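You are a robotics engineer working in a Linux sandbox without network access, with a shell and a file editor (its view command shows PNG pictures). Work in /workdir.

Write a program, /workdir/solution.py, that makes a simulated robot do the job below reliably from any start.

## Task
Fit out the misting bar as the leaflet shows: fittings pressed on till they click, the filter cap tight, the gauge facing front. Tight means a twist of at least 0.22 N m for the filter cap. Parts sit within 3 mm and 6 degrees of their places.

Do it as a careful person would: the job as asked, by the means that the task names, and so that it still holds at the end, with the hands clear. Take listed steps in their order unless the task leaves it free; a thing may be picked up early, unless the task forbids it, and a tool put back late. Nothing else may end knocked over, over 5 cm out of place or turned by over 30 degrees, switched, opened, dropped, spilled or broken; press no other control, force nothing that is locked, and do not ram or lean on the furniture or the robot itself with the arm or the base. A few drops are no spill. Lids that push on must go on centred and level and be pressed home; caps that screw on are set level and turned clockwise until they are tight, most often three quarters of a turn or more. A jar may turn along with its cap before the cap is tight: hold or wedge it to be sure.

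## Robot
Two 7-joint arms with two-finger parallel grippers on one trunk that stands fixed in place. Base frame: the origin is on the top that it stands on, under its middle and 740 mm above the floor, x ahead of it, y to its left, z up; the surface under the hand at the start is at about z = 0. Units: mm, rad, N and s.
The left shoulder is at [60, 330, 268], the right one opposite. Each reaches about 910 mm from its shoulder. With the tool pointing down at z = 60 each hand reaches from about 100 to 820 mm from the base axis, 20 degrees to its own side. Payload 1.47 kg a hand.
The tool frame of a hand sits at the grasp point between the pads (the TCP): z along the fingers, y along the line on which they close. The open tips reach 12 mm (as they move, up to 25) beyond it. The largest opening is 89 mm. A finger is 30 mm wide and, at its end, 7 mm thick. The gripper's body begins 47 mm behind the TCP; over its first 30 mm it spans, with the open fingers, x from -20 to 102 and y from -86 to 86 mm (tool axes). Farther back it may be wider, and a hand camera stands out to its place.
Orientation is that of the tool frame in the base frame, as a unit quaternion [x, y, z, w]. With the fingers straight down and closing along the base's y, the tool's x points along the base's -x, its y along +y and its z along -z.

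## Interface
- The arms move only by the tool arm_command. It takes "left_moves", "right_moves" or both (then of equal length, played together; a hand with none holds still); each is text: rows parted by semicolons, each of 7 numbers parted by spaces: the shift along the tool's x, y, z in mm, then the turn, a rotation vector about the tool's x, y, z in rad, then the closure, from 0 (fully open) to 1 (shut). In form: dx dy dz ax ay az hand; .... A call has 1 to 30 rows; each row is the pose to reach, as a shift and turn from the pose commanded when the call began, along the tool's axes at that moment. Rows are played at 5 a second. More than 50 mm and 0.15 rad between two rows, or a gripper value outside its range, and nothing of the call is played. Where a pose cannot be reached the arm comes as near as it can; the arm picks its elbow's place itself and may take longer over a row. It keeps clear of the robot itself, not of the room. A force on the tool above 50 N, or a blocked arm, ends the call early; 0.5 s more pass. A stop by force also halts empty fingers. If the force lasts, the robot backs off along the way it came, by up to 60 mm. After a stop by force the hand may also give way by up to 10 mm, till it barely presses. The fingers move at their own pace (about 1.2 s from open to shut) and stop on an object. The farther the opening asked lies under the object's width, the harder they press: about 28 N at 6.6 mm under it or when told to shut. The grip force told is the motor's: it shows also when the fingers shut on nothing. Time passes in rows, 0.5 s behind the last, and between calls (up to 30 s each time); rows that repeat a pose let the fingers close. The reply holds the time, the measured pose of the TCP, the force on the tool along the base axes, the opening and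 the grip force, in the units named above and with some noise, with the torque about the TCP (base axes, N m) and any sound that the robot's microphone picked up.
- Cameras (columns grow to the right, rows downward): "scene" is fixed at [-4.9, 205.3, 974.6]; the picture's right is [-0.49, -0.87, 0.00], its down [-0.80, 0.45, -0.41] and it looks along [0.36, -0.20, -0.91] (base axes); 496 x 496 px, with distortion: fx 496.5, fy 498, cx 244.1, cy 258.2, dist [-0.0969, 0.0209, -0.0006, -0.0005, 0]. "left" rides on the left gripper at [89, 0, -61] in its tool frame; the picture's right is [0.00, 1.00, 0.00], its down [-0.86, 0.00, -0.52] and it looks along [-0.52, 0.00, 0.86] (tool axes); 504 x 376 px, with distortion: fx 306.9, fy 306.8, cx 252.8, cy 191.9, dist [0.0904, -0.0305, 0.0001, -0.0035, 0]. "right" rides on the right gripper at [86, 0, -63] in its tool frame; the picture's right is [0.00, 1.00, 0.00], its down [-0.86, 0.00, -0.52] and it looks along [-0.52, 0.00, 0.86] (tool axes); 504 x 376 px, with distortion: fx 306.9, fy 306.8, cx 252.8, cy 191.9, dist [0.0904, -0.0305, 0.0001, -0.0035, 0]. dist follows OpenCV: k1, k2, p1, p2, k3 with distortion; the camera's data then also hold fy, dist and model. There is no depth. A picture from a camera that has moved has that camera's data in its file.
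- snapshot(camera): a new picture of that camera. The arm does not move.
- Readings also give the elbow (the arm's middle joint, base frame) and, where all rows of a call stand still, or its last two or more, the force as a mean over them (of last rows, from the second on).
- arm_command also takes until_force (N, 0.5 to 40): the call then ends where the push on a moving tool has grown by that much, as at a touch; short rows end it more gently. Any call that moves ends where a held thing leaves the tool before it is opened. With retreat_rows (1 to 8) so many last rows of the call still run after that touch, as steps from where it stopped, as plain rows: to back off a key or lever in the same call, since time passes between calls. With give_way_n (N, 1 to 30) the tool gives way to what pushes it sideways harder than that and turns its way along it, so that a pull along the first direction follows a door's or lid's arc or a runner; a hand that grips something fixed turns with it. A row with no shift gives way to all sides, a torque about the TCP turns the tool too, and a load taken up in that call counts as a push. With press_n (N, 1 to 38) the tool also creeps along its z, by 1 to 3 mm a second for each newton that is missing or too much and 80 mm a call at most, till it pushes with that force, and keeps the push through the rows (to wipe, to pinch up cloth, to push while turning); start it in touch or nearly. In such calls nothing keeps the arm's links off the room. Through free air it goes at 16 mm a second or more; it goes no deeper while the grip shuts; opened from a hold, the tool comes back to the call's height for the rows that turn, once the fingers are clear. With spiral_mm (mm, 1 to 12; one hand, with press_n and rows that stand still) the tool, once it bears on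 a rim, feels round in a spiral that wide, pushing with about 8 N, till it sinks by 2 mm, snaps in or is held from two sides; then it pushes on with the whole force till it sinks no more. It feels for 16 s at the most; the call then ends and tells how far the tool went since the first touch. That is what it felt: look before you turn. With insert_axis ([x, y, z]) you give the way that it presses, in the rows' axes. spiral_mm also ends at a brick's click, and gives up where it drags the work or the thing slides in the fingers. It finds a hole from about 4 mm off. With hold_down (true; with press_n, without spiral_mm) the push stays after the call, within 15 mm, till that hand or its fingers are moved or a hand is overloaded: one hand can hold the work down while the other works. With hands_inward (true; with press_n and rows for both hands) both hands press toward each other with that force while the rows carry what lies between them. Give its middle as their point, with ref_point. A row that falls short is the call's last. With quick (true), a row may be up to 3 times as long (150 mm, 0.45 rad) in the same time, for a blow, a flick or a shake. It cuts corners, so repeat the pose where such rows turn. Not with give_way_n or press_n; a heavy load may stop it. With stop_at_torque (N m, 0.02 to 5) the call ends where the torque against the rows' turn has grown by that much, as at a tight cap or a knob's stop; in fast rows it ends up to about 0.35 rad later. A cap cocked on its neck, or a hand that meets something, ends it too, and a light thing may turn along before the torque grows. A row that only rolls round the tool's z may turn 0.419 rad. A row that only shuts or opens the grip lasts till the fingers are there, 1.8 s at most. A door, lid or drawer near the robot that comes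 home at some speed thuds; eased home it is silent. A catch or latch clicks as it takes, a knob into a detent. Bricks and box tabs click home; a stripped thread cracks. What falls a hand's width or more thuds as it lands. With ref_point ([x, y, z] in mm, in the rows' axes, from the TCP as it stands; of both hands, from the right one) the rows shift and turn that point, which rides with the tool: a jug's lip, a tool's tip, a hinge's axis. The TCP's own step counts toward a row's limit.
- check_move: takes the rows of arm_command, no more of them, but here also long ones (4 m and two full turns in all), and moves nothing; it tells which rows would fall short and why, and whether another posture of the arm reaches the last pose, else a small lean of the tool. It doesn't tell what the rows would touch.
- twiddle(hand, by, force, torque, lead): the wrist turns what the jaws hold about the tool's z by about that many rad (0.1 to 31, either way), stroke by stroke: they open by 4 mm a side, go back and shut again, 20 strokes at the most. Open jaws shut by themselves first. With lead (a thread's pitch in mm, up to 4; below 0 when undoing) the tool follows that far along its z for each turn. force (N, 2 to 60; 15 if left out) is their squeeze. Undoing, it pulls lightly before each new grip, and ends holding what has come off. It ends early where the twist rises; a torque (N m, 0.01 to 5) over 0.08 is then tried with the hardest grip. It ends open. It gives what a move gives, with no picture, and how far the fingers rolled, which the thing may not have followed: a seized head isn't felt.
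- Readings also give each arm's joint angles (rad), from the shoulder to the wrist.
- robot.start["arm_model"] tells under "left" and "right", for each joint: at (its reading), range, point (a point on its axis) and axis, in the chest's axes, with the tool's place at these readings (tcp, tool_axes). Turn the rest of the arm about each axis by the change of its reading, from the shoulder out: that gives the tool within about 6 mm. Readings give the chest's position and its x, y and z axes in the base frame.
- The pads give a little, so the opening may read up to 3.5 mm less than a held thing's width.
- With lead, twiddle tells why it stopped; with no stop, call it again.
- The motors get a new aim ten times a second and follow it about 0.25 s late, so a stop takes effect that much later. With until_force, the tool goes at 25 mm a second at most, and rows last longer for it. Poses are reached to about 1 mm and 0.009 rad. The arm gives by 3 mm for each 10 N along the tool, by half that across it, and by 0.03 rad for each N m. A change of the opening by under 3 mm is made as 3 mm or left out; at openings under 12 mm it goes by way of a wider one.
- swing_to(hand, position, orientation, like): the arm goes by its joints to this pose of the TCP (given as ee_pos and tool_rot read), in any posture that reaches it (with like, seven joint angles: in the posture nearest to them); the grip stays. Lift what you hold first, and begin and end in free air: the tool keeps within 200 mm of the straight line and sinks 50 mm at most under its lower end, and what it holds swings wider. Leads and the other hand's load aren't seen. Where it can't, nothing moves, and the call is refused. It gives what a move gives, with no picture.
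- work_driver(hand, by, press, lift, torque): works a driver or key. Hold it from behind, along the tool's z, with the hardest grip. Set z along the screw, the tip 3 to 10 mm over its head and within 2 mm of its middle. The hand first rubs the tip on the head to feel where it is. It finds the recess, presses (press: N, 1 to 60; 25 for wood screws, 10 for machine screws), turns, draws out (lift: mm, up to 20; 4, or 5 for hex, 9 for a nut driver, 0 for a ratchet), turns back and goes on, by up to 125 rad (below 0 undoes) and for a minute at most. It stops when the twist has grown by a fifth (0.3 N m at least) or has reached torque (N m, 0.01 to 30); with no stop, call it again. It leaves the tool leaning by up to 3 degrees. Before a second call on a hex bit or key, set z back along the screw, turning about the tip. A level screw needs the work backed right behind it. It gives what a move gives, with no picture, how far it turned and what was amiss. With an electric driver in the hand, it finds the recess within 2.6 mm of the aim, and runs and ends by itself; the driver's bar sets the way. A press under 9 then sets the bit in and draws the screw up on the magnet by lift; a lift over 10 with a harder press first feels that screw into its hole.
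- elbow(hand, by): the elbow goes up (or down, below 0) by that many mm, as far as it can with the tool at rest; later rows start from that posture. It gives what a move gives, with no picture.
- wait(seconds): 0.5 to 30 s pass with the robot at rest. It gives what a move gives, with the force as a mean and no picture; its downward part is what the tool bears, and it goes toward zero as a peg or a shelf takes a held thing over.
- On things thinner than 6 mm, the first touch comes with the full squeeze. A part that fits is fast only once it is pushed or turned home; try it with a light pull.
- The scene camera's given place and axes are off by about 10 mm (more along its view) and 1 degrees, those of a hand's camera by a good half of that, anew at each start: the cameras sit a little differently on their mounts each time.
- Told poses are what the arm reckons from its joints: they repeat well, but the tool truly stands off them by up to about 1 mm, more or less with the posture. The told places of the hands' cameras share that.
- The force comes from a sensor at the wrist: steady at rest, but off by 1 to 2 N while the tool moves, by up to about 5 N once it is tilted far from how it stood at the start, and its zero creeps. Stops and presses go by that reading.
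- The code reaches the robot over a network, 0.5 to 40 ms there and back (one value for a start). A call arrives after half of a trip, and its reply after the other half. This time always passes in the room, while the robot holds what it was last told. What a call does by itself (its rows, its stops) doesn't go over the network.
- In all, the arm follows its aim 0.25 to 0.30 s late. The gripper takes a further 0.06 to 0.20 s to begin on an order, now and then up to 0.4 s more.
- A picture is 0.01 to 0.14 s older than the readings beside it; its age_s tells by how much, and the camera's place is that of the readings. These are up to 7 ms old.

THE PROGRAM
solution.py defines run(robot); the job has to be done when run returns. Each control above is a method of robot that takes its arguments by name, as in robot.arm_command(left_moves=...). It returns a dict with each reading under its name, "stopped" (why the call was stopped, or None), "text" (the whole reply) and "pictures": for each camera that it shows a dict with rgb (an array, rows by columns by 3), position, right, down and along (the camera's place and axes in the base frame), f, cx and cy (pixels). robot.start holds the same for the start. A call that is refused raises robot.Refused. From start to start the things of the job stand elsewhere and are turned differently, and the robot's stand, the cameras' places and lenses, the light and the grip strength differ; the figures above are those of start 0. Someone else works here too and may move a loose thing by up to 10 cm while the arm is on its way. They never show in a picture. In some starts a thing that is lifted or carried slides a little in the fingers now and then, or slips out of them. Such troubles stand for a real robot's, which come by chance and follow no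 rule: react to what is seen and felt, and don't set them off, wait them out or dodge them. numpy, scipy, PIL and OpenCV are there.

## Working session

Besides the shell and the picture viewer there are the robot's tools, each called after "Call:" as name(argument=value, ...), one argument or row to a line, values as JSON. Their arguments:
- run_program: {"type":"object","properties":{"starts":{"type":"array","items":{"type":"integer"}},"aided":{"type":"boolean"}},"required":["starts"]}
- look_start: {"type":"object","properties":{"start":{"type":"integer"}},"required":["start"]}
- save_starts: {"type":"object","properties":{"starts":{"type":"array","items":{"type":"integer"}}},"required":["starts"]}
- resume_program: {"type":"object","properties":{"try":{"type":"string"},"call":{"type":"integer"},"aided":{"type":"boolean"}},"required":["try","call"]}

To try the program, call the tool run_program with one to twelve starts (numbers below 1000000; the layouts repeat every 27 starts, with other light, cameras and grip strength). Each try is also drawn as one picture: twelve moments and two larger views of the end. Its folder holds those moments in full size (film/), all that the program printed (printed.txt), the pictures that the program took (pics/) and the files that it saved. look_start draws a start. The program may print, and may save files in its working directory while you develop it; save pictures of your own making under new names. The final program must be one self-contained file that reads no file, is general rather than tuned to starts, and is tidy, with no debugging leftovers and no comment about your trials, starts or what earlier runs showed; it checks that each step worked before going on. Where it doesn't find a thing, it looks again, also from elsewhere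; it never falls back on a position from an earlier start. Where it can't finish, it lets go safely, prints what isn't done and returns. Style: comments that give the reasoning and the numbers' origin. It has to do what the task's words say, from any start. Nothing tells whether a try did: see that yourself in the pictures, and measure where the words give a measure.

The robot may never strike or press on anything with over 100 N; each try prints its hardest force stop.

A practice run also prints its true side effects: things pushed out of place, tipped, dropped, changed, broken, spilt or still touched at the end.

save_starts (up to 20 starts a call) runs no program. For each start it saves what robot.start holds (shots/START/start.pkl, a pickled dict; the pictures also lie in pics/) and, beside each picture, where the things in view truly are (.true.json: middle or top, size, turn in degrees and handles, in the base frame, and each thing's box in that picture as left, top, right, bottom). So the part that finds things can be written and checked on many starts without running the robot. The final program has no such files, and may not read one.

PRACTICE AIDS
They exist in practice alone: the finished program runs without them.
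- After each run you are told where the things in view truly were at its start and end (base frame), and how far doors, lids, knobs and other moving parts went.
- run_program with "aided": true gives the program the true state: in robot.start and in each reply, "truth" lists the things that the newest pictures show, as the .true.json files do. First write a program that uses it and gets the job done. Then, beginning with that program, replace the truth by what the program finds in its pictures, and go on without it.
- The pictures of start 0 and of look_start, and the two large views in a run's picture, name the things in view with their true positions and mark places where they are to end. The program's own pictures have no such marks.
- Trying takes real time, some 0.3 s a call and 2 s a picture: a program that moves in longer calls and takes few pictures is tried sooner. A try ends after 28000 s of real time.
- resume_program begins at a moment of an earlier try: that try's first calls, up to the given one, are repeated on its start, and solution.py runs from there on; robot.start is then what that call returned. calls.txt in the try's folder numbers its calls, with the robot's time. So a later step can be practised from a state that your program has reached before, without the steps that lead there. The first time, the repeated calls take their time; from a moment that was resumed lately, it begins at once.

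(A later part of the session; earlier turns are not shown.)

```bash
cd /workdir; ls; wc -l src/*; cat src/a_geometry.py src/b_kit.py
```

```text
__pycache__
data
exp
pics
runs
shots
solution.py
src
src_ctx3
src_ctx4
src_ctx5
src_ctx7
start0
tools
view
   159 src/a_geometry.py
   260 src/b_kit.py
   497 src/c_vision.py
   239 src/d_space.py
   261 src/e_hand.py
   259 src/f_bench.py
   179 src/g_plan.py
   490 src/h_job.py
  2344 total
import copy
from collections import namedtuple

import cv2
import numpy as np
from scipy import ndimage
from scipy.optimize import least_squares
from scipy.spatial import ConvexHull
from scipy.spatial.transform import Rotation

# --------------------------------------------------------------------------------------
# Geometry. A pose is a 4 x 4 matrix; every helper also takes stacks of them.
# --------------------------------------------------------------------------------------

X, Y, UP = np.eye(3)
DEG = np.pi / 180


class Setback(Exception):
    """A step did not go as planned; the caller looks again and tries anew."""


class Lost(Setback):
    """A thing can't be found anywhere."""


class Slipped(Setback):
    """A part has left the fingers."""


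class Moved(Setback):
    """Things are no longer where they were seen."""

    def __init__(self, things):
        super().__init__("no longer in place: " + ", ".join(thing.name for thing in things))
        self.things = things


def length(v):
    return np.linalg.norm(v, axis=-1)


def unit(v):
    return np.asarray(v, float) / np.maximum(length(v), 1e-9)[..., None]


def dot(a, b):
    return (a * b).sum(-1)


def angle(a, b):
    return np.arccos(np.clip(dot(unit(a), unit(b)), -1, 1))


def swivel(a, b):
    """The rotation vector of the shortest turn from one direction to another."""
    return unit(np.cross(a, b)) * angle(a, b)[..., None]


def pose(place=(0, 0, 0), axes=np.eye(3)):
    place, axes = np.asarray(place, float), np.asarray(axes, float)
    result = np.zeros(np.broadcast_shapes(place.shape[:-1], axes.shape[:-2]) + (4, 4))
    result[..., :3, :3], result[..., :3, 3], result[..., 3, 3] = axes, place, 1
    return result


def turn(axis, by):
    """The pose that turns about a unit axis through the origin (Rodrigues' formula)."""
    cross = np.cross(np.eye(3), axis)
    by = np.asarray(by, float)[..., None, None]
    return pose(axes=np.eye(3) + np.sin(by) * cross + (1 - np.cos(by)) * cross @ cross)


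def twist(step):
    """The pose of a shift (first three numbers) and a rotation vector (last three)."""
    step = np.asarray(step, float)
    return pose(step[..., :3], Rotation.from_rotvec(step[..., 3:].reshape(-1, 3)).as_matrix().reshape(*step.shape[:-1], 3, 3))


def about(pivot, step):
    """The same with the turn about a pivot."""
    return pose(pivot) @ twist(step) @ pose(np.negative(pivot))


def step_of(frame):
    """The inverse of twist()."""
    return np.concatenate([frame[..., :3, 3], Rotation.from_matrix(frame[..., :3, :3]).as_rotvec()], -1)


def inverse(frame):
    axes = np.swapaxes(frame[..., :3, :3], -1, -2)
    return pose(-(axes @ frame[..., :3, 3:])[..., 0], axes)


def carry(frame, points):
    """Points given in a frame, as seen from outside it."""
    points = np.asarray(points, float)
    if points.ndim == 1:
        return frame[..., :3, :3] @ points + frame[..., :3, 3]
    return points @ np.swapaxes(frame[..., :3, :3], -1, -2) + frame[..., None, :3, 3]


def blend(frame, other, share):
    """The pose that share of the way from one to another."""
    return frame @ twist(share * step_of(inverse(frame) @ other))


def raised(frame, height):
    return pose(np.multiply.outer(height, UP)) @ frame


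def heading(direction):
    return np.arctan2(direction[..., 1], direction[..., 0])


def levelled(frame):
    """The nearest pose that stands flat on the table."""
    return pose(frame[:3, 3] * [1, 1, 0]) @ turn(UP, heading(frame[:3, 0]))


def grid(*ranges):
    """Every combination of the values, one column for each range."""
    return [g.ravel() for g in np.meshgrid(*[np.asarray(r) for r in ranges], indexing="ij")]


def circle(count):
    return np.arange(count) * 2 * np.pi / count


def box_distance(points, low, high):
    """Distance from points to a box along the axes; below zero inside it."""
    out = np.maximum(low - points, points - high)
    return length(np.maximum(out, 0)) + np.minimum(out.max(-1), 0)


def box_corners(low, high):
    return np.column_stack(grid(*zip(low, high))).astype(float)


def swollen(corners, by):
    """The corners of a convex solid, moved out from its middle."""
    return corners + 1.5 * by * unit(corners - corners.mean(0))


def moved_balls(frames, balls):
    """Balls (x, y, z, radius) given in a frame, as seen from outside it."""
    centres = carry(frames, balls[:, :3])
    return np.concatenate([centres, np.broadcast_to(balls[:, 3:], centres.shape[:-1] + (1,))], -1)


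FINGERS_DOWN = pose(axes=np.diag([-1, 1, -1]))


def leaning_tools(yaws, leans, toward):
    """Tool orientations: fingers down, turned by a yaw, then leant toward a heading."""
    yaw, lean, way = grid(yaws, leans, toward)
    keep = (lean > 0) | (way == way[0])
    yaw, lean, way = yaw[keep], lean[keep], way[keep]
    return turn(UP, way) @ turn(Y, lean) @ turn(UP, yaw - way) @ FINGERS_DOWN


# --------------------------------------------------------------------------------------
# The things of the job, built from convex pieces. Sizes are the kit's, in mm, measured in
# calibrated pictures. A part's z runs from its foot (the end that goes on) to its top.
# --------------------------------------------------------------------------------------

COLOURS = ["red", "yellow", "green", "blue", "white", "brass", "metal", "steel", "black", "wood", "rack", "table", "none"]
RANDOM = np.random.default_rng(0)
SIDES = 24  # a round piece's facets: they stray from the circle by under 1 % of its radius


class Piece:
    """A convex solid between two polygons, with points along its edges."""

    def __init__(self, colour, lower, upper, spacing):
        self.colour, self.spacing, count = colour, spacing, len(lower)
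        self.corners = np.vstack([lower, upper])
        self.middle = self.corners.mean(0)
        after = np.roll(np.arange(count), -1)
        end = np.cross(lower[1] - lower[0], lower[2] - lower[1])
        normals = unit(np.vstack([np.cross(lower[after] - lower, upper - lower), end, end]))
        anchors = np.vstack([lower, lower[0], upper[0]])
        normals *= np.sign(dot(normals, anchors - self.middle))[:, None]
        self.planes = np.column_stack([normals, -dot(normals, anchors)])
        self.volume = cv2.contourArea(np.float32((lower - lower[0]) @ np.linalg.svd(end[None])[2][1:].T)) * length(upper.mean(0) - lower.mean(0))
        side = np.arange(count)
        start, stop = np.vstack([lower, upper, lower]), np.vstack([lower[after], upper[after], upper])
        faces = np.column_stack([np.tile(side, 3), np.r_[[count] * count, [count + 1] * count, (side - 1) % count]])
        shares = np.maximum(1, np.round(length(stop - start) / spacing)).astype(int)
        edge = np.repeat(np.arange(len(shares)), shares)
        along = np.concatenate([(np.arange(n) + 0.5) / n for n in shares])
        self.points = start[edge] + (stop - start)[edge] * along[:, None]
        self.tangents, self.normals = unit(stop - start)[edge], normals[faces[edge]]

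    def moved(self, frame):
        return Piece(self.colour, *np.split(carry(frame, self.corners), 2), self.spacing)


def drum(colour, z0, z1, r0, r1=None, frame=pose(), sides=SIDES):
    ring = np.column_stack([np.sin(circle(sides)), np.cos(circle(sides)), np.zeros(sides)])
    ends = [carry(frame, ring * r + UP * z) for z, r in ((z0, r0), (z1, r1 or r0))]
    return Piece(colour, *ends, spacing=2.0)


def block(colour, low, high, frame=pose()):
    corners = carry(frame, box_corners(low, high))
    return Piece(colour, corners[[0, 4, 6, 2]], corners[[1, 5, 7, 3]], spacing=8.0)


class Shape:
    """Pieces for the cameras; balls (x, y, z, radius) and slabs for keeping clear."""

    def __init__(self, pieces, balls=(), slabs=()):
        self.pieces, self.slabs = list(pieces), list(slabs)
        self.balls = np.reshape(balls, (-1, 4))
        self.colours = np.array([p.colour for p in pieces])
        self.owner = np.concatenate([[k] * len(p.points) for k, p in enumerate(pieces)])
        self.points, self.tangents, self.normals = (
            np.concatenate([getattr(p, name) for p in pieces]) for name in ("points", "tangents", "normals"))
        self.planes = np.array([np.resize(p.planes, (SIDES + 2, 4)) for p in pieces])
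        self.middles = np.array([p.middle for p in pieces])
        self.radii = np.array([length(p.corners - p.middle).max() for p in pieces])
        self.corners = np.vstack([p.corners for p in pieces])
        self.middle = (self.corners.min(0) + self.corners.max(0)) / 2

    def joined(self, other, frame):
        """This shape with another one fixed to it in a pose."""
        return Shape(self.pieces + [p.moved(frame) for p in other.pieces], [*self.balls, *moved_balls(frame, other.balls)], self.slabs)

    def rests(self):
        """The directions that point down when the shape rests on a level surface: those in
        which its centre of mass lies over a face of its hull. Spigots are thin-walled."""
        masses = [p.volume * (0.5 if np.isclose(p.corners[:, 0].max(), SPIGOT_RADIUS) else 1) for p in self.pieces]
        centre, planes = np.average(self.middles, 0, masses), ConvexHull(self.corners).equations
        feet = centre - planes[:, :3] * (planes @ np.r_[centre, 1])[:, None]
        return planes[(feet @ planes[:, :3].T + planes[:, 3]).max(1) < 1e-3, :3]

    def depth(self, points):
        """For each point and piece, how far inside the piece it lies (below zero: outside)."""
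        return -(self.planes[..., :3] @ points.T + self.planes[..., 3:]).max(1).T

    def spots(self, count):
        """Random points inside the coloured pieces, and as many in a shell round them."""
        coloured = [p for p in self.pieces if p.colour not in ("none", "steel") and p.volume > 30]
        shares = np.sqrt([p.volume for p in coloured])
        inside, shell = [], []
        for piece, share in zip(coloured, np.ceil(count * shares / shares.sum()).astype(int)):
            ends = RANDOM.choice(piece.points, (2, 8 * share))
            points = ends[0] + (ends[1] - ends[0]) * RANDOM.uniform(0.1, 0.3, (8 * share, 1))
            inside += [(*p, COLOURS.index(piece.colour)) for p in points[(self.depth(points) > 0.1).sum(1) < 2][:share]]
            out = unit(ends[0] - piece.middle)
            points = ends[0] + out * max(6, 0.1 * length(piece.corners - piece.middle).max())
            shell += [(*p, COLOURS.index(piece.colour)) for p in points[self.depth(points).max(1) < -3][:share]]
        return np.array(inside), np.array(shell)


def rod(start, stop, radius):
    """Balls in a row, close enough to stand for a rod."""
    count = 2 + int(length(np.subtract(stop, start)) / max(0.8 * radius, 4))
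    return [(*p, radius) for p in np.linspace(start, stop, count)]


def hoop(frame, radius, thickness):
    """Balls round the rim of a disc and one in its middle."""
    ring = np.column_stack([np.sin(circle(12)), np.cos(circle(12)), np.zeros(12)]) * (radius - thickness)
    return [(*p, thickness) for p in carry(frame, np.vstack([ring, [0, 0, 0]]))]


def slab(colour, low, high, frame=pose()):
    """A block that is kept clear of as a whole and, with balls of no size, by its edges."""
    piece = block(colour, low, high, frame)
    upper = piece.points[carry(inverse(frame), piece.points)[:, 2] > high[2] - 0.01]
    return piece, [(*p, 0) for p in upper], (frame, np.array(low, float), np.array(high, float))


def turned(profile):
    """A lathe-turned part from its sections (colour, from z, to z, radius[, upper radius])."""
    balls = []
    for _, z0, z1, *radii in profile:
        r = max(radii)
        if z1 - z0 < 1:
            continue
        if r > 11:
            balls += [b for z in np.linspace(min(z0 + 4, z1 - 4), z1 - 4, 1 + int((z1 - z0) / 10)) for b in hoop(pose(UP * z), r + 0.5, 5)]
        else:
            inset = min(0.5 * r, (z1 - z0) / 2)
            balls += rod(UP * (z0 + inset), UP * (z1 - inset), r + 0.3)
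    return Shape([drum(*section) for section in profile], balls)


RISERS = {"green": 126, "yellow": 101, "red": 76}
SPIGOT_RADIUS = 5.7


def riser_profile(colour, tall):
    return [(colour, 0, 16, SPIGOT_RADIUS), (colour, 16, 20, 10.3), (colour, 20, tall - 24, 6.4),
            ("black", tall - 24, tall - 11, 8.3), ("black", tall - 11, tall, 4.3)]


def nozzle_profile(colour):
    # The hexagon at the foot counts as round, midway between its flats and its corners.
    return [(colour, 0, 11.5, 8.9), (colour, 11.5, 17, 8.5), (colour, 17, 20.5, 8.5, 3), ("none", 20.5, 26, 1.3),
            (colour, 26, 30, 2, 8.5), (colour, 30, 32, 8.5)]


STOPPER = [("white", 0, 16, SPIGOT_RADIUS), ("white", 16, 21, 10.3), ("white", 21, 37, 7.5)]
SCREEN = [("black", -0.05, 0.5, 8), ("blue", 0, 6, 12), ("steel", 6, 44, 11.5), ("blue", 44, 50, 12), ("black", 49.5, 50.05, 8)]
CAP = [("blue", 0, 23.5, 24.2), ("blue", 23.5, 26, 24.2, 22)]
COUPLING = [("brass", 0, 22, 13.2), ("brass", 22, 34, 9.9), ("brass", 34, 54, 6.5, 5.5)]
GAUGE_STEM = [("brass", 0, 16, SPIGOT_RADIUS), ("brass", 16, 20, 8.5), ("brass", 20, 30, 6)]
DIAL = pose(UP * 51) @ turn(X, 90 * DEG)  # its z looks out of the face, along the gauge's -y


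def gauge_shape():
    stem = turned(GAUGE_STEM)
    dial = [drum(*section, 21, frame=DIAL) for section in (("metal", -10, -9), ("steel", -9, 9), ("metal", 9, 10))]
    balls = [b for z in (-5.5, 5.5) for b in hoop(DIAL @ pose(UP * z), 21.5, 5.5)]
    return Shape(stem.pieces + dial, [*stem.balls, *balls])


def tap_shape():
    # Six lobes, two of them along y, as in the leaflet's view from above.
    return Shape([drum("red", 0, 13, 17, sides=6), drum("red", 13, 16, 17, 14.5, sides=6)], hoop(pose(UP * 8), 17.5, 8.5))


# The stand's frame: the middle of its plate, x toward the bend, the front toward -y.
ROW = 36.0
RING_TOP = 52.3
RINGS = {"white": -120.0, "green": -50.0, "yellow": 20.0, "red": 90.0}
INLET, TAP_STEM, HOUSING, GAUGE_SOCKET = -120.0, -55.0, 25.0, 100.0


def stand_shape():
    plate, balls, plate_slab = slab("none", (-150, -65, 0), (150, 65, 4))
    posts = [(x, ROW, section) for colour, x in RINGS.items() for section in (
        ("none", 12, 44, 12), (colour, 44, RING_TOP, 12.85), ("black", RING_TOP - 0.3, RING_TOP + 0.02, 7.6))]
    posts += [(INLET, -ROW, ("none", 12, 44, 12)), (INLET, -ROW, ("brass", 44, 62, 6.9)),
              (TAP_STEM, -ROW, ("none", 12, 46, 14)), (TAP_STEM, -ROW, ("brass", 46, 57.5, 3.6)),
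              (HOUSING, -ROW, ("none", 12, 74, 18.5)), (GAUGE_SOCKET, -ROW, ("none", 12, RING_TOP, 13))]
    pieces = [plate]
    for x, y, section in posts:
        pieces.append(drum(*section, frame=pose((x, y, 0))))
        balls += [(x + u, y + v, z, r) for u, v, z, r in turned([section]).balls]
    for start, stop in (((-120, ROW), (135, ROW)), ((-120, -ROW), (135, -ROW)), ((135, -ROW), (135, ROW))):
        run = np.subtract(stop, start)
        pieces.append(drum("none", 0, length(run), 10, frame=pose((*start, 22)) @ turn(UP, heading(run)) @ turn(Y, 90 * DEG)))
        balls += rod((*start, 22), (*stop, 22), 14)  # the pipe with its clips
    return Shape(pieces, balls, [plate_slab])


BOARD_TOP, RACK_TOP, RACK_LENGTHS = 8.5, 26.3, (160, 130)


def board_shape(rack_length):
    """A board with the rack along its +x side."""
    parts = [slab("wood", (-120, -100, 0), (120, 100, BOARD_TOP)), slab("rack", (66, -rack_length / 2, BOARD_TOP), (94, rack_length / 2, RACK_TOP))]
    return Shape([p[0] for p in parts], parts[0][1] + parts[1][1], [p[2] for p in parts])


def leaflet_shape():
    """A tent of card: the origin in the middle of its front edge, leaning back toward +x."""
    gable = np.array([(0., 0, 0), (193, 0, 0), (172, 0, 265)])
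    _, balls, behind_sheet = slab("none", (0, -210, -170), (316, 210, 0), turn(Y, -57 * DEG))
    return Shape([Piece("metal", gable - 210 * Y, gable + 210 * Y, spacing=8.0)], balls, [behind_sheet])


class Thing:
    """A shape and where it stands, once that is known. A search for it starts from its
    `marks`: patches of some colour and width at some height over the table."""

    flat, squat, spigot = True, False, 0.0

    def __init__(self, name, shape, marks, yaws=circle(12)):
        self.name, self.marks, self.yaws, self.pose = name, marks, yaws, None
        self.whereabouts = None  # where to look first when its pose is unknown
        self.reshape(shape)

    def reshape(self, shape):
        self.shape = shape
        self.inside, self.shell = shape.spots(60) if self.marks else (None, None)

    @property
    def middle(self):
        return carry(self.pose, self.shape.middle)


class Part(Thing):
    """A loose part. It may lie, lean or stand, on the table, on a board or in a rack."""

    flat = False

    def __init__(self, name, shape, colour, width, heights=(13, 30), more=()):
        super().__init__(name, shape, [(colour, width, height) for height in heights] + list(more))
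        self.spigot = 16.0 if name in ("gauge", "stopper") or "riser" in name else 0.0
        # The turns about its axis that leave it looking the same, and those at which the pads
        # may close on it: the gauge has its faces and its rim.
        turns = {"gauge": circle(2), "tap": circle(6)}.get(name, circle(24))
        self.rolls = [0, np.pi / 2] if name == "gauge" else [0]
        self.twins = turn(UP, turns)
        if name == "screen":  # its two ends are alike
            self.twins = np.concatenate([self.twins, about(shape.middle, np.r_[0, 0, 0, np.pi * X]) @ self.twins])
        self.squat = name in ("cap", "tap")  # these lie on their foot
        self.rests = shape.rests()
        self.mounted = None  # its pose on the stand, while it is there but not yet fast
        self.holds = []


def make_things():
    stand = Thing("stand", stand_shape(), [("green", 22, 50)])
    boards = [Thing("board", board_shape(rack_length), [("wood", 150, 5)]) for rack_length in RACK_LENGTHS]
    leaflet = Thing("leaflet", leaflet_shape(), [("metal", 200, 60)], np.linspace(-0.5, 0.5, 7))  # it faces its reader
    parts = [Part(f"{c} riser", turned(riser_profile(c, tall)), c, 16, (15, 50)) for c, tall in RISERS.items()]
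    parts += [Part("cap", turned(CAP), "blue", 45, (30,)), Part("tap", tap_shape(), "red", 30, (15,)),
              Part("coupling", turned(COUPLING), "brass", 24, (17,)),
              Part("gauge", gauge_shape(), "brass", 14, (15, 33), [("metal", 30, 62)]),
              Part("screen", turned(SCREEN), "blue", 16, (16, 50, 58))]
    parts += [Part(f"{c} nozzle", turned(nozzle_profile(c)), c, 18, (14,)) for c in RISERS]
    parts += [Part("stopper", turned(STOPPER), "white", 18, (15,))]
    return stand, boards, leaflet, parts
```

```bash
cd /workdir; cat src/d_space.py src/e_hand.py
```

```text
# --------------------------------------------------------------------------------------
# Keeping clear. A light thing is pushed away without any force stop, so every pose and
# path is checked against a model of the hand and of everything that was seen.
# --------------------------------------------------------------------------------------

WIDEST = 88.8
PAD_HALF, PAD_LENGTH = 15.0, 37.0


def tip_reach(gap):
    """How far the fingertips stand beyond the TCP: they swing on an arc (found by touch)."""
    return np.interp(gap, [0, 20, 40, 60, WIDEST], [25.2, 26.1, 25.2, 22.1, 13.1])


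def fingertip(gap):
    """The middle of the inner edge of the fingertip on the tool's +y side."""
    gap = np.asarray(gap, float)
    return np.stack([0 * gap, gap / 2, tip_reach(gap)], -1)


# A finger's pad, its backing, its link and its knuckle, as (low, high) from that edge.
FINGER_BOXES = np.array([((-15.5, 0, -PAD_LENGTH), (15.5, 6.5, 0)), ((-8.5, 0, -41), (8.5, 13, -7)),
                         ((-15, 1, -53), (15, 32, -39)), ((-16, 1, -92), (16, 51, -51))])


def finger_corners(gap):
    """The corners of both fingers' boxes in the tool frame: (..., box, corner, 3)."""
    one = np.array([box_corners(*box) for box in FINGER_BOXES]) + fingertip(gap)[..., None, None, :]
    return np.concatenate([one, one * [1, -1, 1]], -3)


# Palm, body, the block at its back, camera, camera stalk and wrist, each 3 mm over size.
BODY_BOXES = np.array([((-25, -55, -78), (34, 55, -42)), ((-40, -55, -153), (40, 55, -72)),
                       ((-61, -18, -121), (-30, 18, -75)), ((69, -16, -100), (113, 16, -59)),
                       ((33, -16, -128), (92, 16, -88)), ((-42, -53, -200), (42, 53, -150))], float)
BODY_CORNERS = np.vstack([box_corners(*box) for box in BODY_BOXES])
HAND_BALLS = np.array(rod((0, 0, -150), (0, 0, -90), 64) + rod((0, -62, -45), (0, 62, -45), 36) + rod((0, -35, 0), (0, 35, 0), 28)
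                      + rod((50, 0, -105), (92, 0, -80), 30))  # the same more roughly, for the other arm
HAND_BOX = np.array([(-61, -96, -200), (113, 96, 27)], float)


def hand_corners(gap):
    return np.concatenate([finger_corners(gap), BODY_CORNERS.reshape(-1, 8, 3)])


WRIST = (0, 0, -247)  # where the last two joints' axes pass each other, in the tool frame

# The arms' own columns, with the berth that the robot keeps, and the mast between them:
# its foot, the plate on that, and its rod.
ROBOT_BALLS = np.array(rod((60, 330, -20), (60, 330, 290), 72) + rod((60, -330, -20), (60, -330, 290), 72) + rod((0, 0, 0), (0, 0, 45), 50)
                       + rod((0, 13, 95), (63, 13, 95), 15) + rod((0, -13, 95), (63, -13, 95), 15) + rod((0, 0, 100), (-150, 0, 700), 30))


class Space:
    """The obstacles of the moment, in the base frame."""

    def __init__(self, things, balls=ROBOT_BALLS, floor=0.0):
        things = [t for t in things if t.pose is not None]
        self.floor = floor
        self.balls = np.vstack([np.reshape(balls, (-1, 4))] + [moved_balls(t.pose, t.shape.balls) for t in things])
        self.slabs = [(inverse(t.pose @ frame), low, high) for t in things for frame, low, high in t.shape.slabs]

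    def from_flats(self, points):
        """Distance from points to the table and the slabs."""
        room = points[..., 2] - self.floor
        for into, low, high in self.slabs:
            room = np.minimum(room, box_distance(carry(into, points), low, high))
        return room

    def ground(self, points):
        """The height of the table, board, rack or plate under each point. Their outermost
        3 mm don't count, or a part that lies against one would seem to lie on it."""
        height = np.zeros(points.shape[:-1])
        for into, low, high in self.slabs:
            if into[2, 2] > 0.99 and high[2] <= RACK_TOP:
                flat = carry(into, points)[..., :2]
                height = np.maximum(height, high[2] * ((flat > low[:2] + 3) & (flat < high[:2] - 3)).all(-1))
        return height

    def from_balls(self, balls):
        """The room between each set of balls (sets, balls, 4) and the obstacles' balls."""
        room, others = np.full(len(balls), np.inf), self.balls
        for k in range(balls.shape[1] if len(others) else 0):
            centres = balls[:, k, :3]
            square = dot(centres, centres)[:, None] - 2 * centres @ others[:, :3].T + dot(others[:, :3], others[:, :3])
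            room = np.minimum(room, (np.sqrt(np.abs(square)) - others[:, 3]).min(-1) - balls[:, k, 3])
        return room

    def round_balls(self, balls):
        """The room left round each set of balls."""
        return np.minimum((self.from_flats(balls[..., :3]) - balls[..., 3]).min(-1), self.from_balls(balls))

    def round_points(self, points):
        return self.round_balls(np.insert(points, 3, 0, axis=1)[:, None])

    def covered(self, points):
        """Whether some obstacle stands on the table right under each point."""
        return self.from_balls(np.insert(points * [1, 1, 0] + 8 * UP, 3, 0, axis=1)[:, None]) < -1

    def under_hand(self, tools, gap):
        """The room between the hand, at each tool pose, and the table and the slabs."""
        fingers = finger_corners(np.broadcast_to(gap, len(tools))).reshape(len(tools), 64, 3)
        return np.minimum(*(self.from_flats(carry(tools, corners)).min(-1) for corners in (fingers, BODY_CORNERS)))

    def beside_hand(self, tools, gap, enough=30.0):
        """The room between the hand and the obstacles' balls, counted up to `enough`."""
        room, places = np.full(len(tools), float(enough)), tools[:, :3, 3]
        extent = places.min(0, initial=np.inf), places.max(0, initial=-np.inf)
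        balls = self.balls[box_distance(self.balls[:, :3], *extent) - self.balls[:, 3] < 215 + enough]  # the hand's length
        points = carry(inverse(tools), balls[:, :3])
        tool, ball = np.nonzero(box_distance(points, *HAND_BOX) - balls[:, 3] < enough)
        points = points[tool, ball]
        points[:, 1] = np.abs(points[:, 1])
        from_tip = points - fingertip(np.broadcast_to(gap, len(tools))[tool])
        gaps = [box_distance(points, *box) for box in BODY_BOXES] + [box_distance(from_tip, *box) for box in FINGER_BOXES]
        np.minimum.at(room, tool, np.min(gaps, 0) - balls[ball, 3])
        return room

    def round_hand(self, tools, gap):
        return np.minimum(self.under_hand(tools, gap), self.beside_hand(tools, gap))


class Chain:
    """An arm's kinematics, from the joint axes that the robot tells at the start."""

    def __init__(self, model, chest):
        self.at = np.array(model["at"])
        self.low, self.high = np.array(model["range"]).T
        self.points = carry(chest, model["point"] + [model["tcp"]])
        self.axes = unit(np.array(model["axis"]) @ chest[:3, :3].T)
        self.tool = chest[:3, :3] @ Rotation.from_matrix(np.transpose(model["tool_axes"])).as_matrix()
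        self.shoulder = self.points[0]
        self.crosses = np.array([np.cross(np.eye(3), axis) for axis in self.axes])

    def forward(self, joints):
        """Tool poses, and the points and axes of the joints, for a stack of postures."""
        change = (joints - self.at)[..., None, None]
        turns = np.eye(3) + np.sin(change) * self.crosses + (1 - np.cos(change)) * (self.crosses @ self.crosses)
        axes, place = np.eye(3), np.tile(self.shoulder, (len(joints), 1))
        places, lines = [], []
        for j in range(7):
            axes = axes @ turns[:, j]
            places.append(place)
            lines.append(axes @ self.axes[j])
            place = place + axes @ (self.points[j + 1] - self.points[j])
        return pose(place, axes @ self.tool), np.stack(places, 1), np.stack(lines, 1)

    def solve(self, tools, joints):
        """Damped Newton steps to the tool poses. The third joint keeps the elbow's swivel."""
        joints, error = joints.copy(), np.ones(len(joints))
        live = np.arange(len(joints))
        for _ in range(30):
            reached, places, lines = self.forward(joints[live])
            swing = Rotation.from_matrix(tools[live, :3, :3] @ np.swapaxes(reached[:, :3, :3], 1, 2)).as_rotvec()
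            miss = np.hstack([(tools[live, :3, 3] - reached[:, :3, 3]) / 300, swing])  # 300 mm count as 1 rad
            error[live] = np.abs(miss).max(1)
            rates = np.concatenate([np.cross(lines, reached[:, None, :3, 3] - places) / 300, lines], 2)
            rates[:, 2] = 0
            step = (rates @ np.linalg.solve(np.swapaxes(rates, 1, 2) @ rates + 1e-3 * np.eye(6), miss[..., None]))[..., 0]
            joints[live] += step / np.maximum(1, 2 * np.abs(step).max(1, keepdims=True))
            live = live[error[live] > 3e-4]
            if not len(live):
                break
        joints[:, ::2] = (joints[:, ::2] + np.pi) % (2 * np.pi) - np.pi
        return joints, error < 2e-3

    def strain(self, joints):
        """How awkward postures are: near a limit, folded, stretched or with a straight wrist."""
        spare, wrist = np.minimum(joints - self.low, self.high - joints), np.abs(joints[:, 5])
        cost = (0.6 * np.abs(joints[:, 2]) + 5 * np.maximum(0.45 - spare, 0).sum(1) + 1.0 * (joints[:, 5] < 0)
                + 5 * np.maximum(0.6 - wrist, 0) + 3 * np.maximum(np.abs(joints[:, 3] - 1.85) - 0.85, 0))
        return np.where((spare.min(1) < 0.08) | (wrist < 0.3) | (joints[:, 3] < 0.65), np.inf, cost)

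    def link_balls(self, joints):
        """Balls round the elbow, the forearm and the wrist."""
        tools, places, _ = self.forward(joints)
        elbow, wrist, flange = places[:, 3], places[:, 5], places[:, 6]
        centres = [elbow + (wrist - elbow) * share for share in np.linspace(0, 1, 6)]
        centres += [flange, carry(tools, (0, 0, -200)), carry(tools, (0, 0, -250))]
        radii = np.broadcast_to([[75.], [70], [65], [65], [65], [65], [48], [48], [58]], (len(joints), 9, 1))
        return np.concatenate([np.stack(centres, 1), radii], 2)

    def arm_balls(self, joints):
        """The whole arm as the other one has to avoid it. The shoulder's housing stands out to
        the inner side, and the upper arm rises from there."""
        tools, places, lines = self.forward(joints[None])
        housing = self.shoulder + 78 * lines[0, 1] * self.axes[0, 2]
        knee = housing + 0.3 * (places[0, 2] - self.shoulder)
        return np.vstack([rod(housing, knee, 58), rod(knee, places[0, 2], 58), self.link_balls(joints[None])[0], moved_balls(tools[0], HAND_BALLS)])

    def postures(self, tools, space, rise=0.0):
        """For each tool pose the easiest posture, at the top of a straight rise, and its strain.
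        Close to the shoulder the wrist may have to bend backward or be turned over."""
        joints, cost = self.postures_like(tools, space, rise, grid([0, -0.5, 0.5, -1, 1], [0], [1.3]))
        cramped = np.flatnonzero(np.isinf(cost) & (length((carry(tools, WRIST) - self.shoulder)[:, :2]) < 380))
        if len(cramped):
            joints[cramped], cost[cramped] = self.postures_like(tools[cramped], space, rise, grid([0, -0.7, 0.7, -1.5, 1.5], [0, -2, 2], [-0.8]))
        return joints, cost

    def postures_like(self, tools, space, rise, seeds):
        """The same, starting from these swivels of the elbow and turns and bends of the wrist."""
        count = len(seeds[0])
        index, seed = grid(np.arange(len(tools)), np.arange(count))
        joints = np.zeros((len(index), 7))
        joints[:, [2, 4, 5]], joints[:, 3] = np.transpose(seeds)[seed], 1.9
        joints[:, 0] = self.axes[0, 2] * heading(carry(tools, WRIST)[index] - self.shoulder) - 0.6 * joints[:, 2]
        joints[:, 6] = step_of(inverse(self.forward(joints)[0]) @ tools[index])[:, 5] * self.roll_sense()
        cost = np.zeros(len(index))
        for height in sorted({0.0, rise}):
            live = np.flatnonzero(np.isfinite(cost))
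            if not len(live):
                break
            solved, reached = self.solve(raised(tools[index[live]], height), joints[live])
            jumped = (np.abs(solved - joints[live]).max(1) > 1.2) | (solved[:, 5] * joints[live, 5] < 0)
            joints[live] = solved
            cost[live] = np.where(reached & ~(jumped & (height > 0)), np.maximum(cost[live], self.strain(solved)), np.inf)
            live = np.flatnonzero(np.isfinite(cost))
            room = space.round_balls(self.link_balls(joints[live]))
            cost[live] += np.where(room > 3, np.maximum(25 - room, 0) / 30, np.inf)
        best = cost.reshape(-1, count).argmin(1) + np.arange(len(tools)) * count
        return joints[best], cost[best]

    def perch(self, joints, height):
        """The posture that a straight rise from the one given leads to, as far as it is easy."""
        tool = self.forward(joints[None])[0]
        for rise in np.linspace(0, height, 2 + int(max(height, 0) / 30))[1:] if height > 0 else ():
            solved, reached = self.solve(raised(tool, rise), joints[None])
            if not reached[0] or self.strain(solved)[0] > self.strain(joints[None])[0] + 1:
                break
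            joints = solved[0]
        return joints

    def tool_at(self, joints):
        return self.forward(joints[None])[0][0]

    def roll_sense(self):
        return np.sign(self.axes[6] @ self.tool[:, 2])


# --------------------------------------------------------------------------------------
# Moving a hand.
# --------------------------------------------------------------------------------------


BERTH = 20.0  # the room that is kept on the way through free air
LOOKING_DOWN = leaning_tools(circle(12), np.array([0, 17, 34]) * DEG, circle(6))
LOOKING_ACROSS = leaning_tools(circle(18), np.array([25, 37, 50]) * DEG, circle(12))


def told_camera(picture):
    axes = np.column_stack([picture["right"], picture["down"], picture["along"]])
    return pose(picture["position"], Rotation.from_matrix(axes).as_matrix())


class Hand:
    """One arm with its gripper and camera. `link.reply` holds the newest readings."""

    def __init__(self, side, link):
        self.side, self.link, self.robot = side, link, link.robot
        start = link.reply
        chest = pose(start["chest position"], np.transpose(start["chest axes"]))
        self.chain = Chain(link.robot.start["arm_model"][side], chest)
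        self.outward = np.sign(self.chain.shoulder[1])
        self.commanded, self.opening = self.pose, WIDEST  # what was last asked for
        self.trail = []  # the postures that it has swung from since it left its rest
        self.part, self.grasp = None, None  # what it holds, and that part's pose in the tool frame
        self.taken, self.hold, self.origin = None, None, None  # what it last went for, how, and from where
        self.aim, self.mishaps = self.pose, []  # the pose it last made for, and those that failed
        self.mount = inverse(self.pose) @ told_camera(start["pictures"][side])
        self.correction = pose()  # from the camera's told place to its true one
        self.calibrated, self.casts = False, []

    def reading(self, name):
        return np.array(self.link.reply[f"{self.side}_{name}"], float)

    @property
    def pose(self):
        return pose(self.reading("ee_pos"), Rotation.from_quat(self.reading("tool_rot")).as_matrix())

    @property
    def joints(self):
        return self.reading("joint angles")

    @property
    def gap(self):
        return float(self.reading("finger_gap"))

    @property
    def force(self):
        return self.reading("contact_force")

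    @property
    def torque(self):
        """About the vertical."""
        return self.reading("wrist_torque")[2]

    @property
    def foot_height(self):
        """The height of the lowest point of what it holds."""
        return np.inf if self.part is None else carry(self.pose @ self.grasp, self.part.shape.corners)[:, 2].min()

    def order(self, control, **arguments):
        """Calls a control and returns why it stopped, unless what was held has gone."""
        stopped = self.link.call(control, **arguments)["stopped"]
        if self.part is not None and self.opening == 0 and self.gap < min(self.hold.width - 5, 8):
            part, self.part = self.part, None
            part.whereabouts = self.pose[:3, 3]
            raise Slipped(f"the {part.name} slipped out")
        return stopped

    def play(self, steps, **options):
        """Plays rows of shifts and turns along the tool's axes; returns why they stopped."""
        closure = np.clip(1 - self.opening / WIDEST, 0, 1)
        rows = ";".join(" ".join(f"{v:.4f}" for v in (*step, closure)) for step in steps)
        stopped = self.order("arm_command", **{f"{self.side}_moves": rows}, **options)
        self.commanded = self.pose if stopped or "ref_point" in options else self.commanded @ twist(steps[-1])
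        return stopped

    def rows_to(self, target, stride):
        """Rows count from the commanded pose. Where the hand has not followed that as closely
        as it does in free air, they are reckoned from where it is."""
        lag = step_of(inverse(self.commanded) @ self.pose)
        step = step_of(inverse(self.commanded if length(lag[:3]) < 1.5 and length(lag[3:]) < 0.015 else self.pose) @ target)
        count = int(np.clip(np.ceil(max(length(step[:3]) / stride, length(step[3:]) / 0.12)), 1, 30))
        return np.outer(np.arange(1, count + 1) / count, step)

    def glide(self, target, stride=40.0):
        """A straight move through free air."""
        stopped = self.play(self.rows_to(target, stride))
        if stopped or length(self.pose[:3, 3] - target[:3, 3]) > 5:
            raise Setback(f"the {self.side} hand did not get there: {stopped or 'out of reach'}")

    def feel(self, target, force, stride=3.0):
        """A slow straight move that ends at a touch; returns whether there was one."""
        return bool(self.play(self.rows_to(target, stride), until_force=force))

    def shift(self, by, rows=1, **options):
        """A step along the base axes from the commanded pose, for use under load."""
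        step = np.r_[self.pose[:3, :3].T @ by, 0, 0, 0]
        return self.play(np.outer(np.arange(1, rows + 1) / rows, step), **options)

    def roll(self, by, sink=0.0, pace=0.12, **options):
        """Turns the hand about its own axis, by `pace` rad a row, while it advances along it."""
        rows = int(abs(by) / pace) + 1
        return self.play(np.outer(np.arange(1, rows + 1) / rows, [0, 0, sink, 0, 0, by]), **options)

    def swivel(self, by, pivot, **options):
        """Turns the hand about the vertical through a pivot."""
        rows = int(abs(by) / 0.12) + 1
        return self.play(np.outer(np.arange(1, rows + 1) / rows, np.r_[0, 0, 0, by * self.pose[2, :3]]),
                         ref_point=carry(inverse(self.pose), pivot).tolist(), **options)

    def grip(self, opening):
        if abs(opening - self.opening) > 0.5:
            self.opening = opening
            self.play(np.zeros((1, 6)))

    def lower(self, target, force=6.0):
        """A straight move toward things, slow enough to stop at one that was not seen."""
        if self.feel(target, force, 25.0) or length(self.pose[:3, 3] - target[:3, 3]) > 5:
            raise Setback(f"something is in the {self.side} hand's way")

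    def rise(self, height):
        """Straight up by that much, or as far as the arm goes with ease."""
        height = self.chain.tool_at(self.chain.perch(self.joints, height))[2, 3] - self.chain.tool_at(self.joints)[2, 3]
        if height > 5:
            self.glide(raised(self.pose, height))

    def relax(self, free):
        """Takes back the arm's push, given the force that it read in free air. The figures
        are the arm's give in mm per N, sideways and downward."""
        push = self.force - free
        if length(push) > 3:
            self.shift(push * [0.3, 0.3, 0.6])

    def room(self, tools, space):
        """The room round the hand and what it holds."""
        room = space.round_hand(tools, self.gap)
        return room if self.part is None else np.minimum(room, space.round_balls(moved_balls(tools @ self.grasp, self.part.shape.balls)))

    def clear_swing(self, start, stop, space):
        """Whether there is room on the way between two postures."""
        joints = np.linspace(start, stop, 3 + int(np.abs(stop - start).max() / 0.1))
        if self.part is not None and np.any((np.abs(joints[:, 5]) < 0.2) & (np.abs(np.cos(joints[:, 4])) < 0.6)):
            return False  # with a load the robot does not pass this singular posture
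        room = np.minimum(self.room(self.chain.forward(joints)[0], space), space.round_balls(self.chain.link_balls(joints)))
        # The ends are what they are; on the way no less room than there is accepted.
        return room.min() >= min(BERTH, room[0] - 2, room[-1] - 2)

    def legs(self, start, stop):
        """The stops that a swing needs, since the robot keeps within 200 mm of the straight
        line and sinks 50 mm at most. It can't stop with its wrist straight."""
        joints = np.linspace(start, stop, 21)
        places = self.chain.forward(joints)[0][:, :3, 3]
        line = places[-1] - places[0]
        share = np.clip((places - places[0]) @ line / max(line @ line, 1e-6), 0, 1)
        bent = [k for k in (10, 8, 12, 6, 14) if abs(joints[k, 5]) > 0.3]
        if not bent or (length(places - places[0] - np.outer(share, line)).max() < 160 and places[:, 2].min() > places[[0, -1], 2].min() - 35):
            return [stop]
        return self.legs(start, joints[bent[0]]) + self.legs(joints[bent[0]], stop)

    def tucked(self, joints):
        """A high, elbow-up posture, fingers down, that faces the same way as the one given."""
        wrist = self.chain.forward(joints[None])[1][0, 5] - self.chain.shoulder
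        return np.array([self.chain.axes[0, 2] * heading(wrist), -0.5, 0, 1.95, 0, np.pi - 1.45, joints[6]])

    def ways_round(self, goal, space):
        """Postures to go by: none, then ever higher ones, then chance ones near those."""
        first, last = self.tucked(self.joints), self.tucked(goal)
        between = (first + last) / 2
        # A wrist that is bent backward is first turned to where it can bend forward in its own plane.
        out, back = ([[np.r_[tucked[0], -0.2, 0, 2.3, 0, -0.45, tucked[6]]] * int(end[5] < 0) for tucked, end in ((first, self.joints), (last, goal))])
        plain = [[], [(2 * between + self.joints + goal) / 4], [between], [first], [last], [first, last]]
        yield from plain
        yield from ([*out, *way, *back] for way in plain if out or back)
        for _ in range(60):
            vias = [first, last] + RANDOM.uniform(0, 0.6, (2, 1)) * [self.joints - first, goal - last] + RANDOM.normal(0, 0.25, (2, 7))
            tools = self.chain.forward(vias)[0]
            if np.isfinite(self.chain.strain(vias)).all() and tools[:, 2, 3].min() > 200 and self.room(tools, space).min() > BERTH:
                yield [*out, *vias, *back]

    def travel(self, goal, space):
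        """Swings to a posture; returns whether there was a way that the robot accepts."""
        refusals = 0
        for way in self.ways_round(goal, space):
            stretches = list(zip([self.joints, *way], [*way, goal]))
            if refusals < 5 and all(self.clear_swing(*stretch, space) for stretch in stretches):
                try:
                    for stretch in stretches:
                        for joints in self.legs(*stretch):
                            self.swing(joints)
                    return True
                except self.robot.Refused:
                    refusals += 1
        return False

    def swing(self, joints):
        if np.abs(joints - self.joints).max() < 0.01:
            return
        tool, start = self.chain.tool_at(joints), self.joints
        stopped = self.order("swing_to", hand=self.side, position=tool[:3, 3].tolist(), like=joints.tolist(),
                             orientation=Rotation.from_matrix(tool[:3, :3]).as_quat().tolist())
        self.commanded = tool
        self.trail.append(start)
        if stopped:
            raise Setback(f"the {self.side} hand's swing was stopped: {stopped}")

    def step_back(self, space):
        """Undoes the last swing; returns whether that could be done."""
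        if not self.trail or not self.clear_swing(self.joints, self.trail[-1], space):
            return False
        self.swing(self.trail[-1])
        del self.trail[-2:]
        return True

    def viewpoints(self, tools, target, distances, space, dislike):
        """The best postures, with the tool in one of these orientations, from which the camera
        sees a point; `dislike` rates lines of sight."""
        # The target is put 9 degrees off the picture's middle, on the side away from the fingers.
        sights = (tools @ self.mount)[:, :3, :3] @ unit([0, -0.16, 1])
        which, distance = grid(range(len(tools)), distances)
        tools, cost = tools[which], dislike(sights)[which] + distance / 100
        tools[:, :3, 3] = target - sights[which] * distance[:, None] - tools[:, :3, :3] @ self.mount[:3, 3]
        good = np.flatnonzero(np.isfinite(cost))
        good = good[self.room(tools[good], space) >= BERTH]
        joints, strain = self.chain.postures(tools[good], space)
        cost = cost[good] + strain + 0.25 * np.abs(joints - self.joints).max(1)
        return [joints[k] for k in np.argsort(cost)[:5] if np.isfinite(cost[k])]

    def as_obstacle(self, joints):
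        """Balls round the arm in a posture and round what it holds."""
        load = moved_balls(self.chain.tool_at(joints) @ self.grasp, self.part.shape.balls) if self.part else np.zeros((0, 4))
        return np.vstack([self.chain.arm_balls(joints), load])

    def rest_posture(self):
        """Curled up and turned to the back, which leaves the other arm most room."""
        return np.array([self.chain.axes[0, 2] * self.outward * 155 * DEG, -0.1, 0, 1.85, 0, 2.1, self.joints[6]])

    def distrust(self, tools):
        """A cost for poses like those in which things went wrong before."""
        cost = np.zeros(len(tools))
        for failed in self.mishaps:
            change = step_of(inverse(failed) @ tools)
            cost += 4 * np.exp(-(length(change[:, :3]) / 50) ** 2 - (length(change[:, 3:]) / (25 * DEG)) ** 2)
        return cost


class Link:
    """Passes calls to the robot and keeps the newest readings and sounds."""

    def __init__(self, robot):
        self.robot, self.reply, self.sounds = robot, robot.start, []

    def call(self, name, **arguments):
        self.reply = getattr(self.robot, name)(**arguments)
        if self.reply.get("heard"):
            self.sounds.append(str(self.reply["heard"]))
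        return self.reply
```

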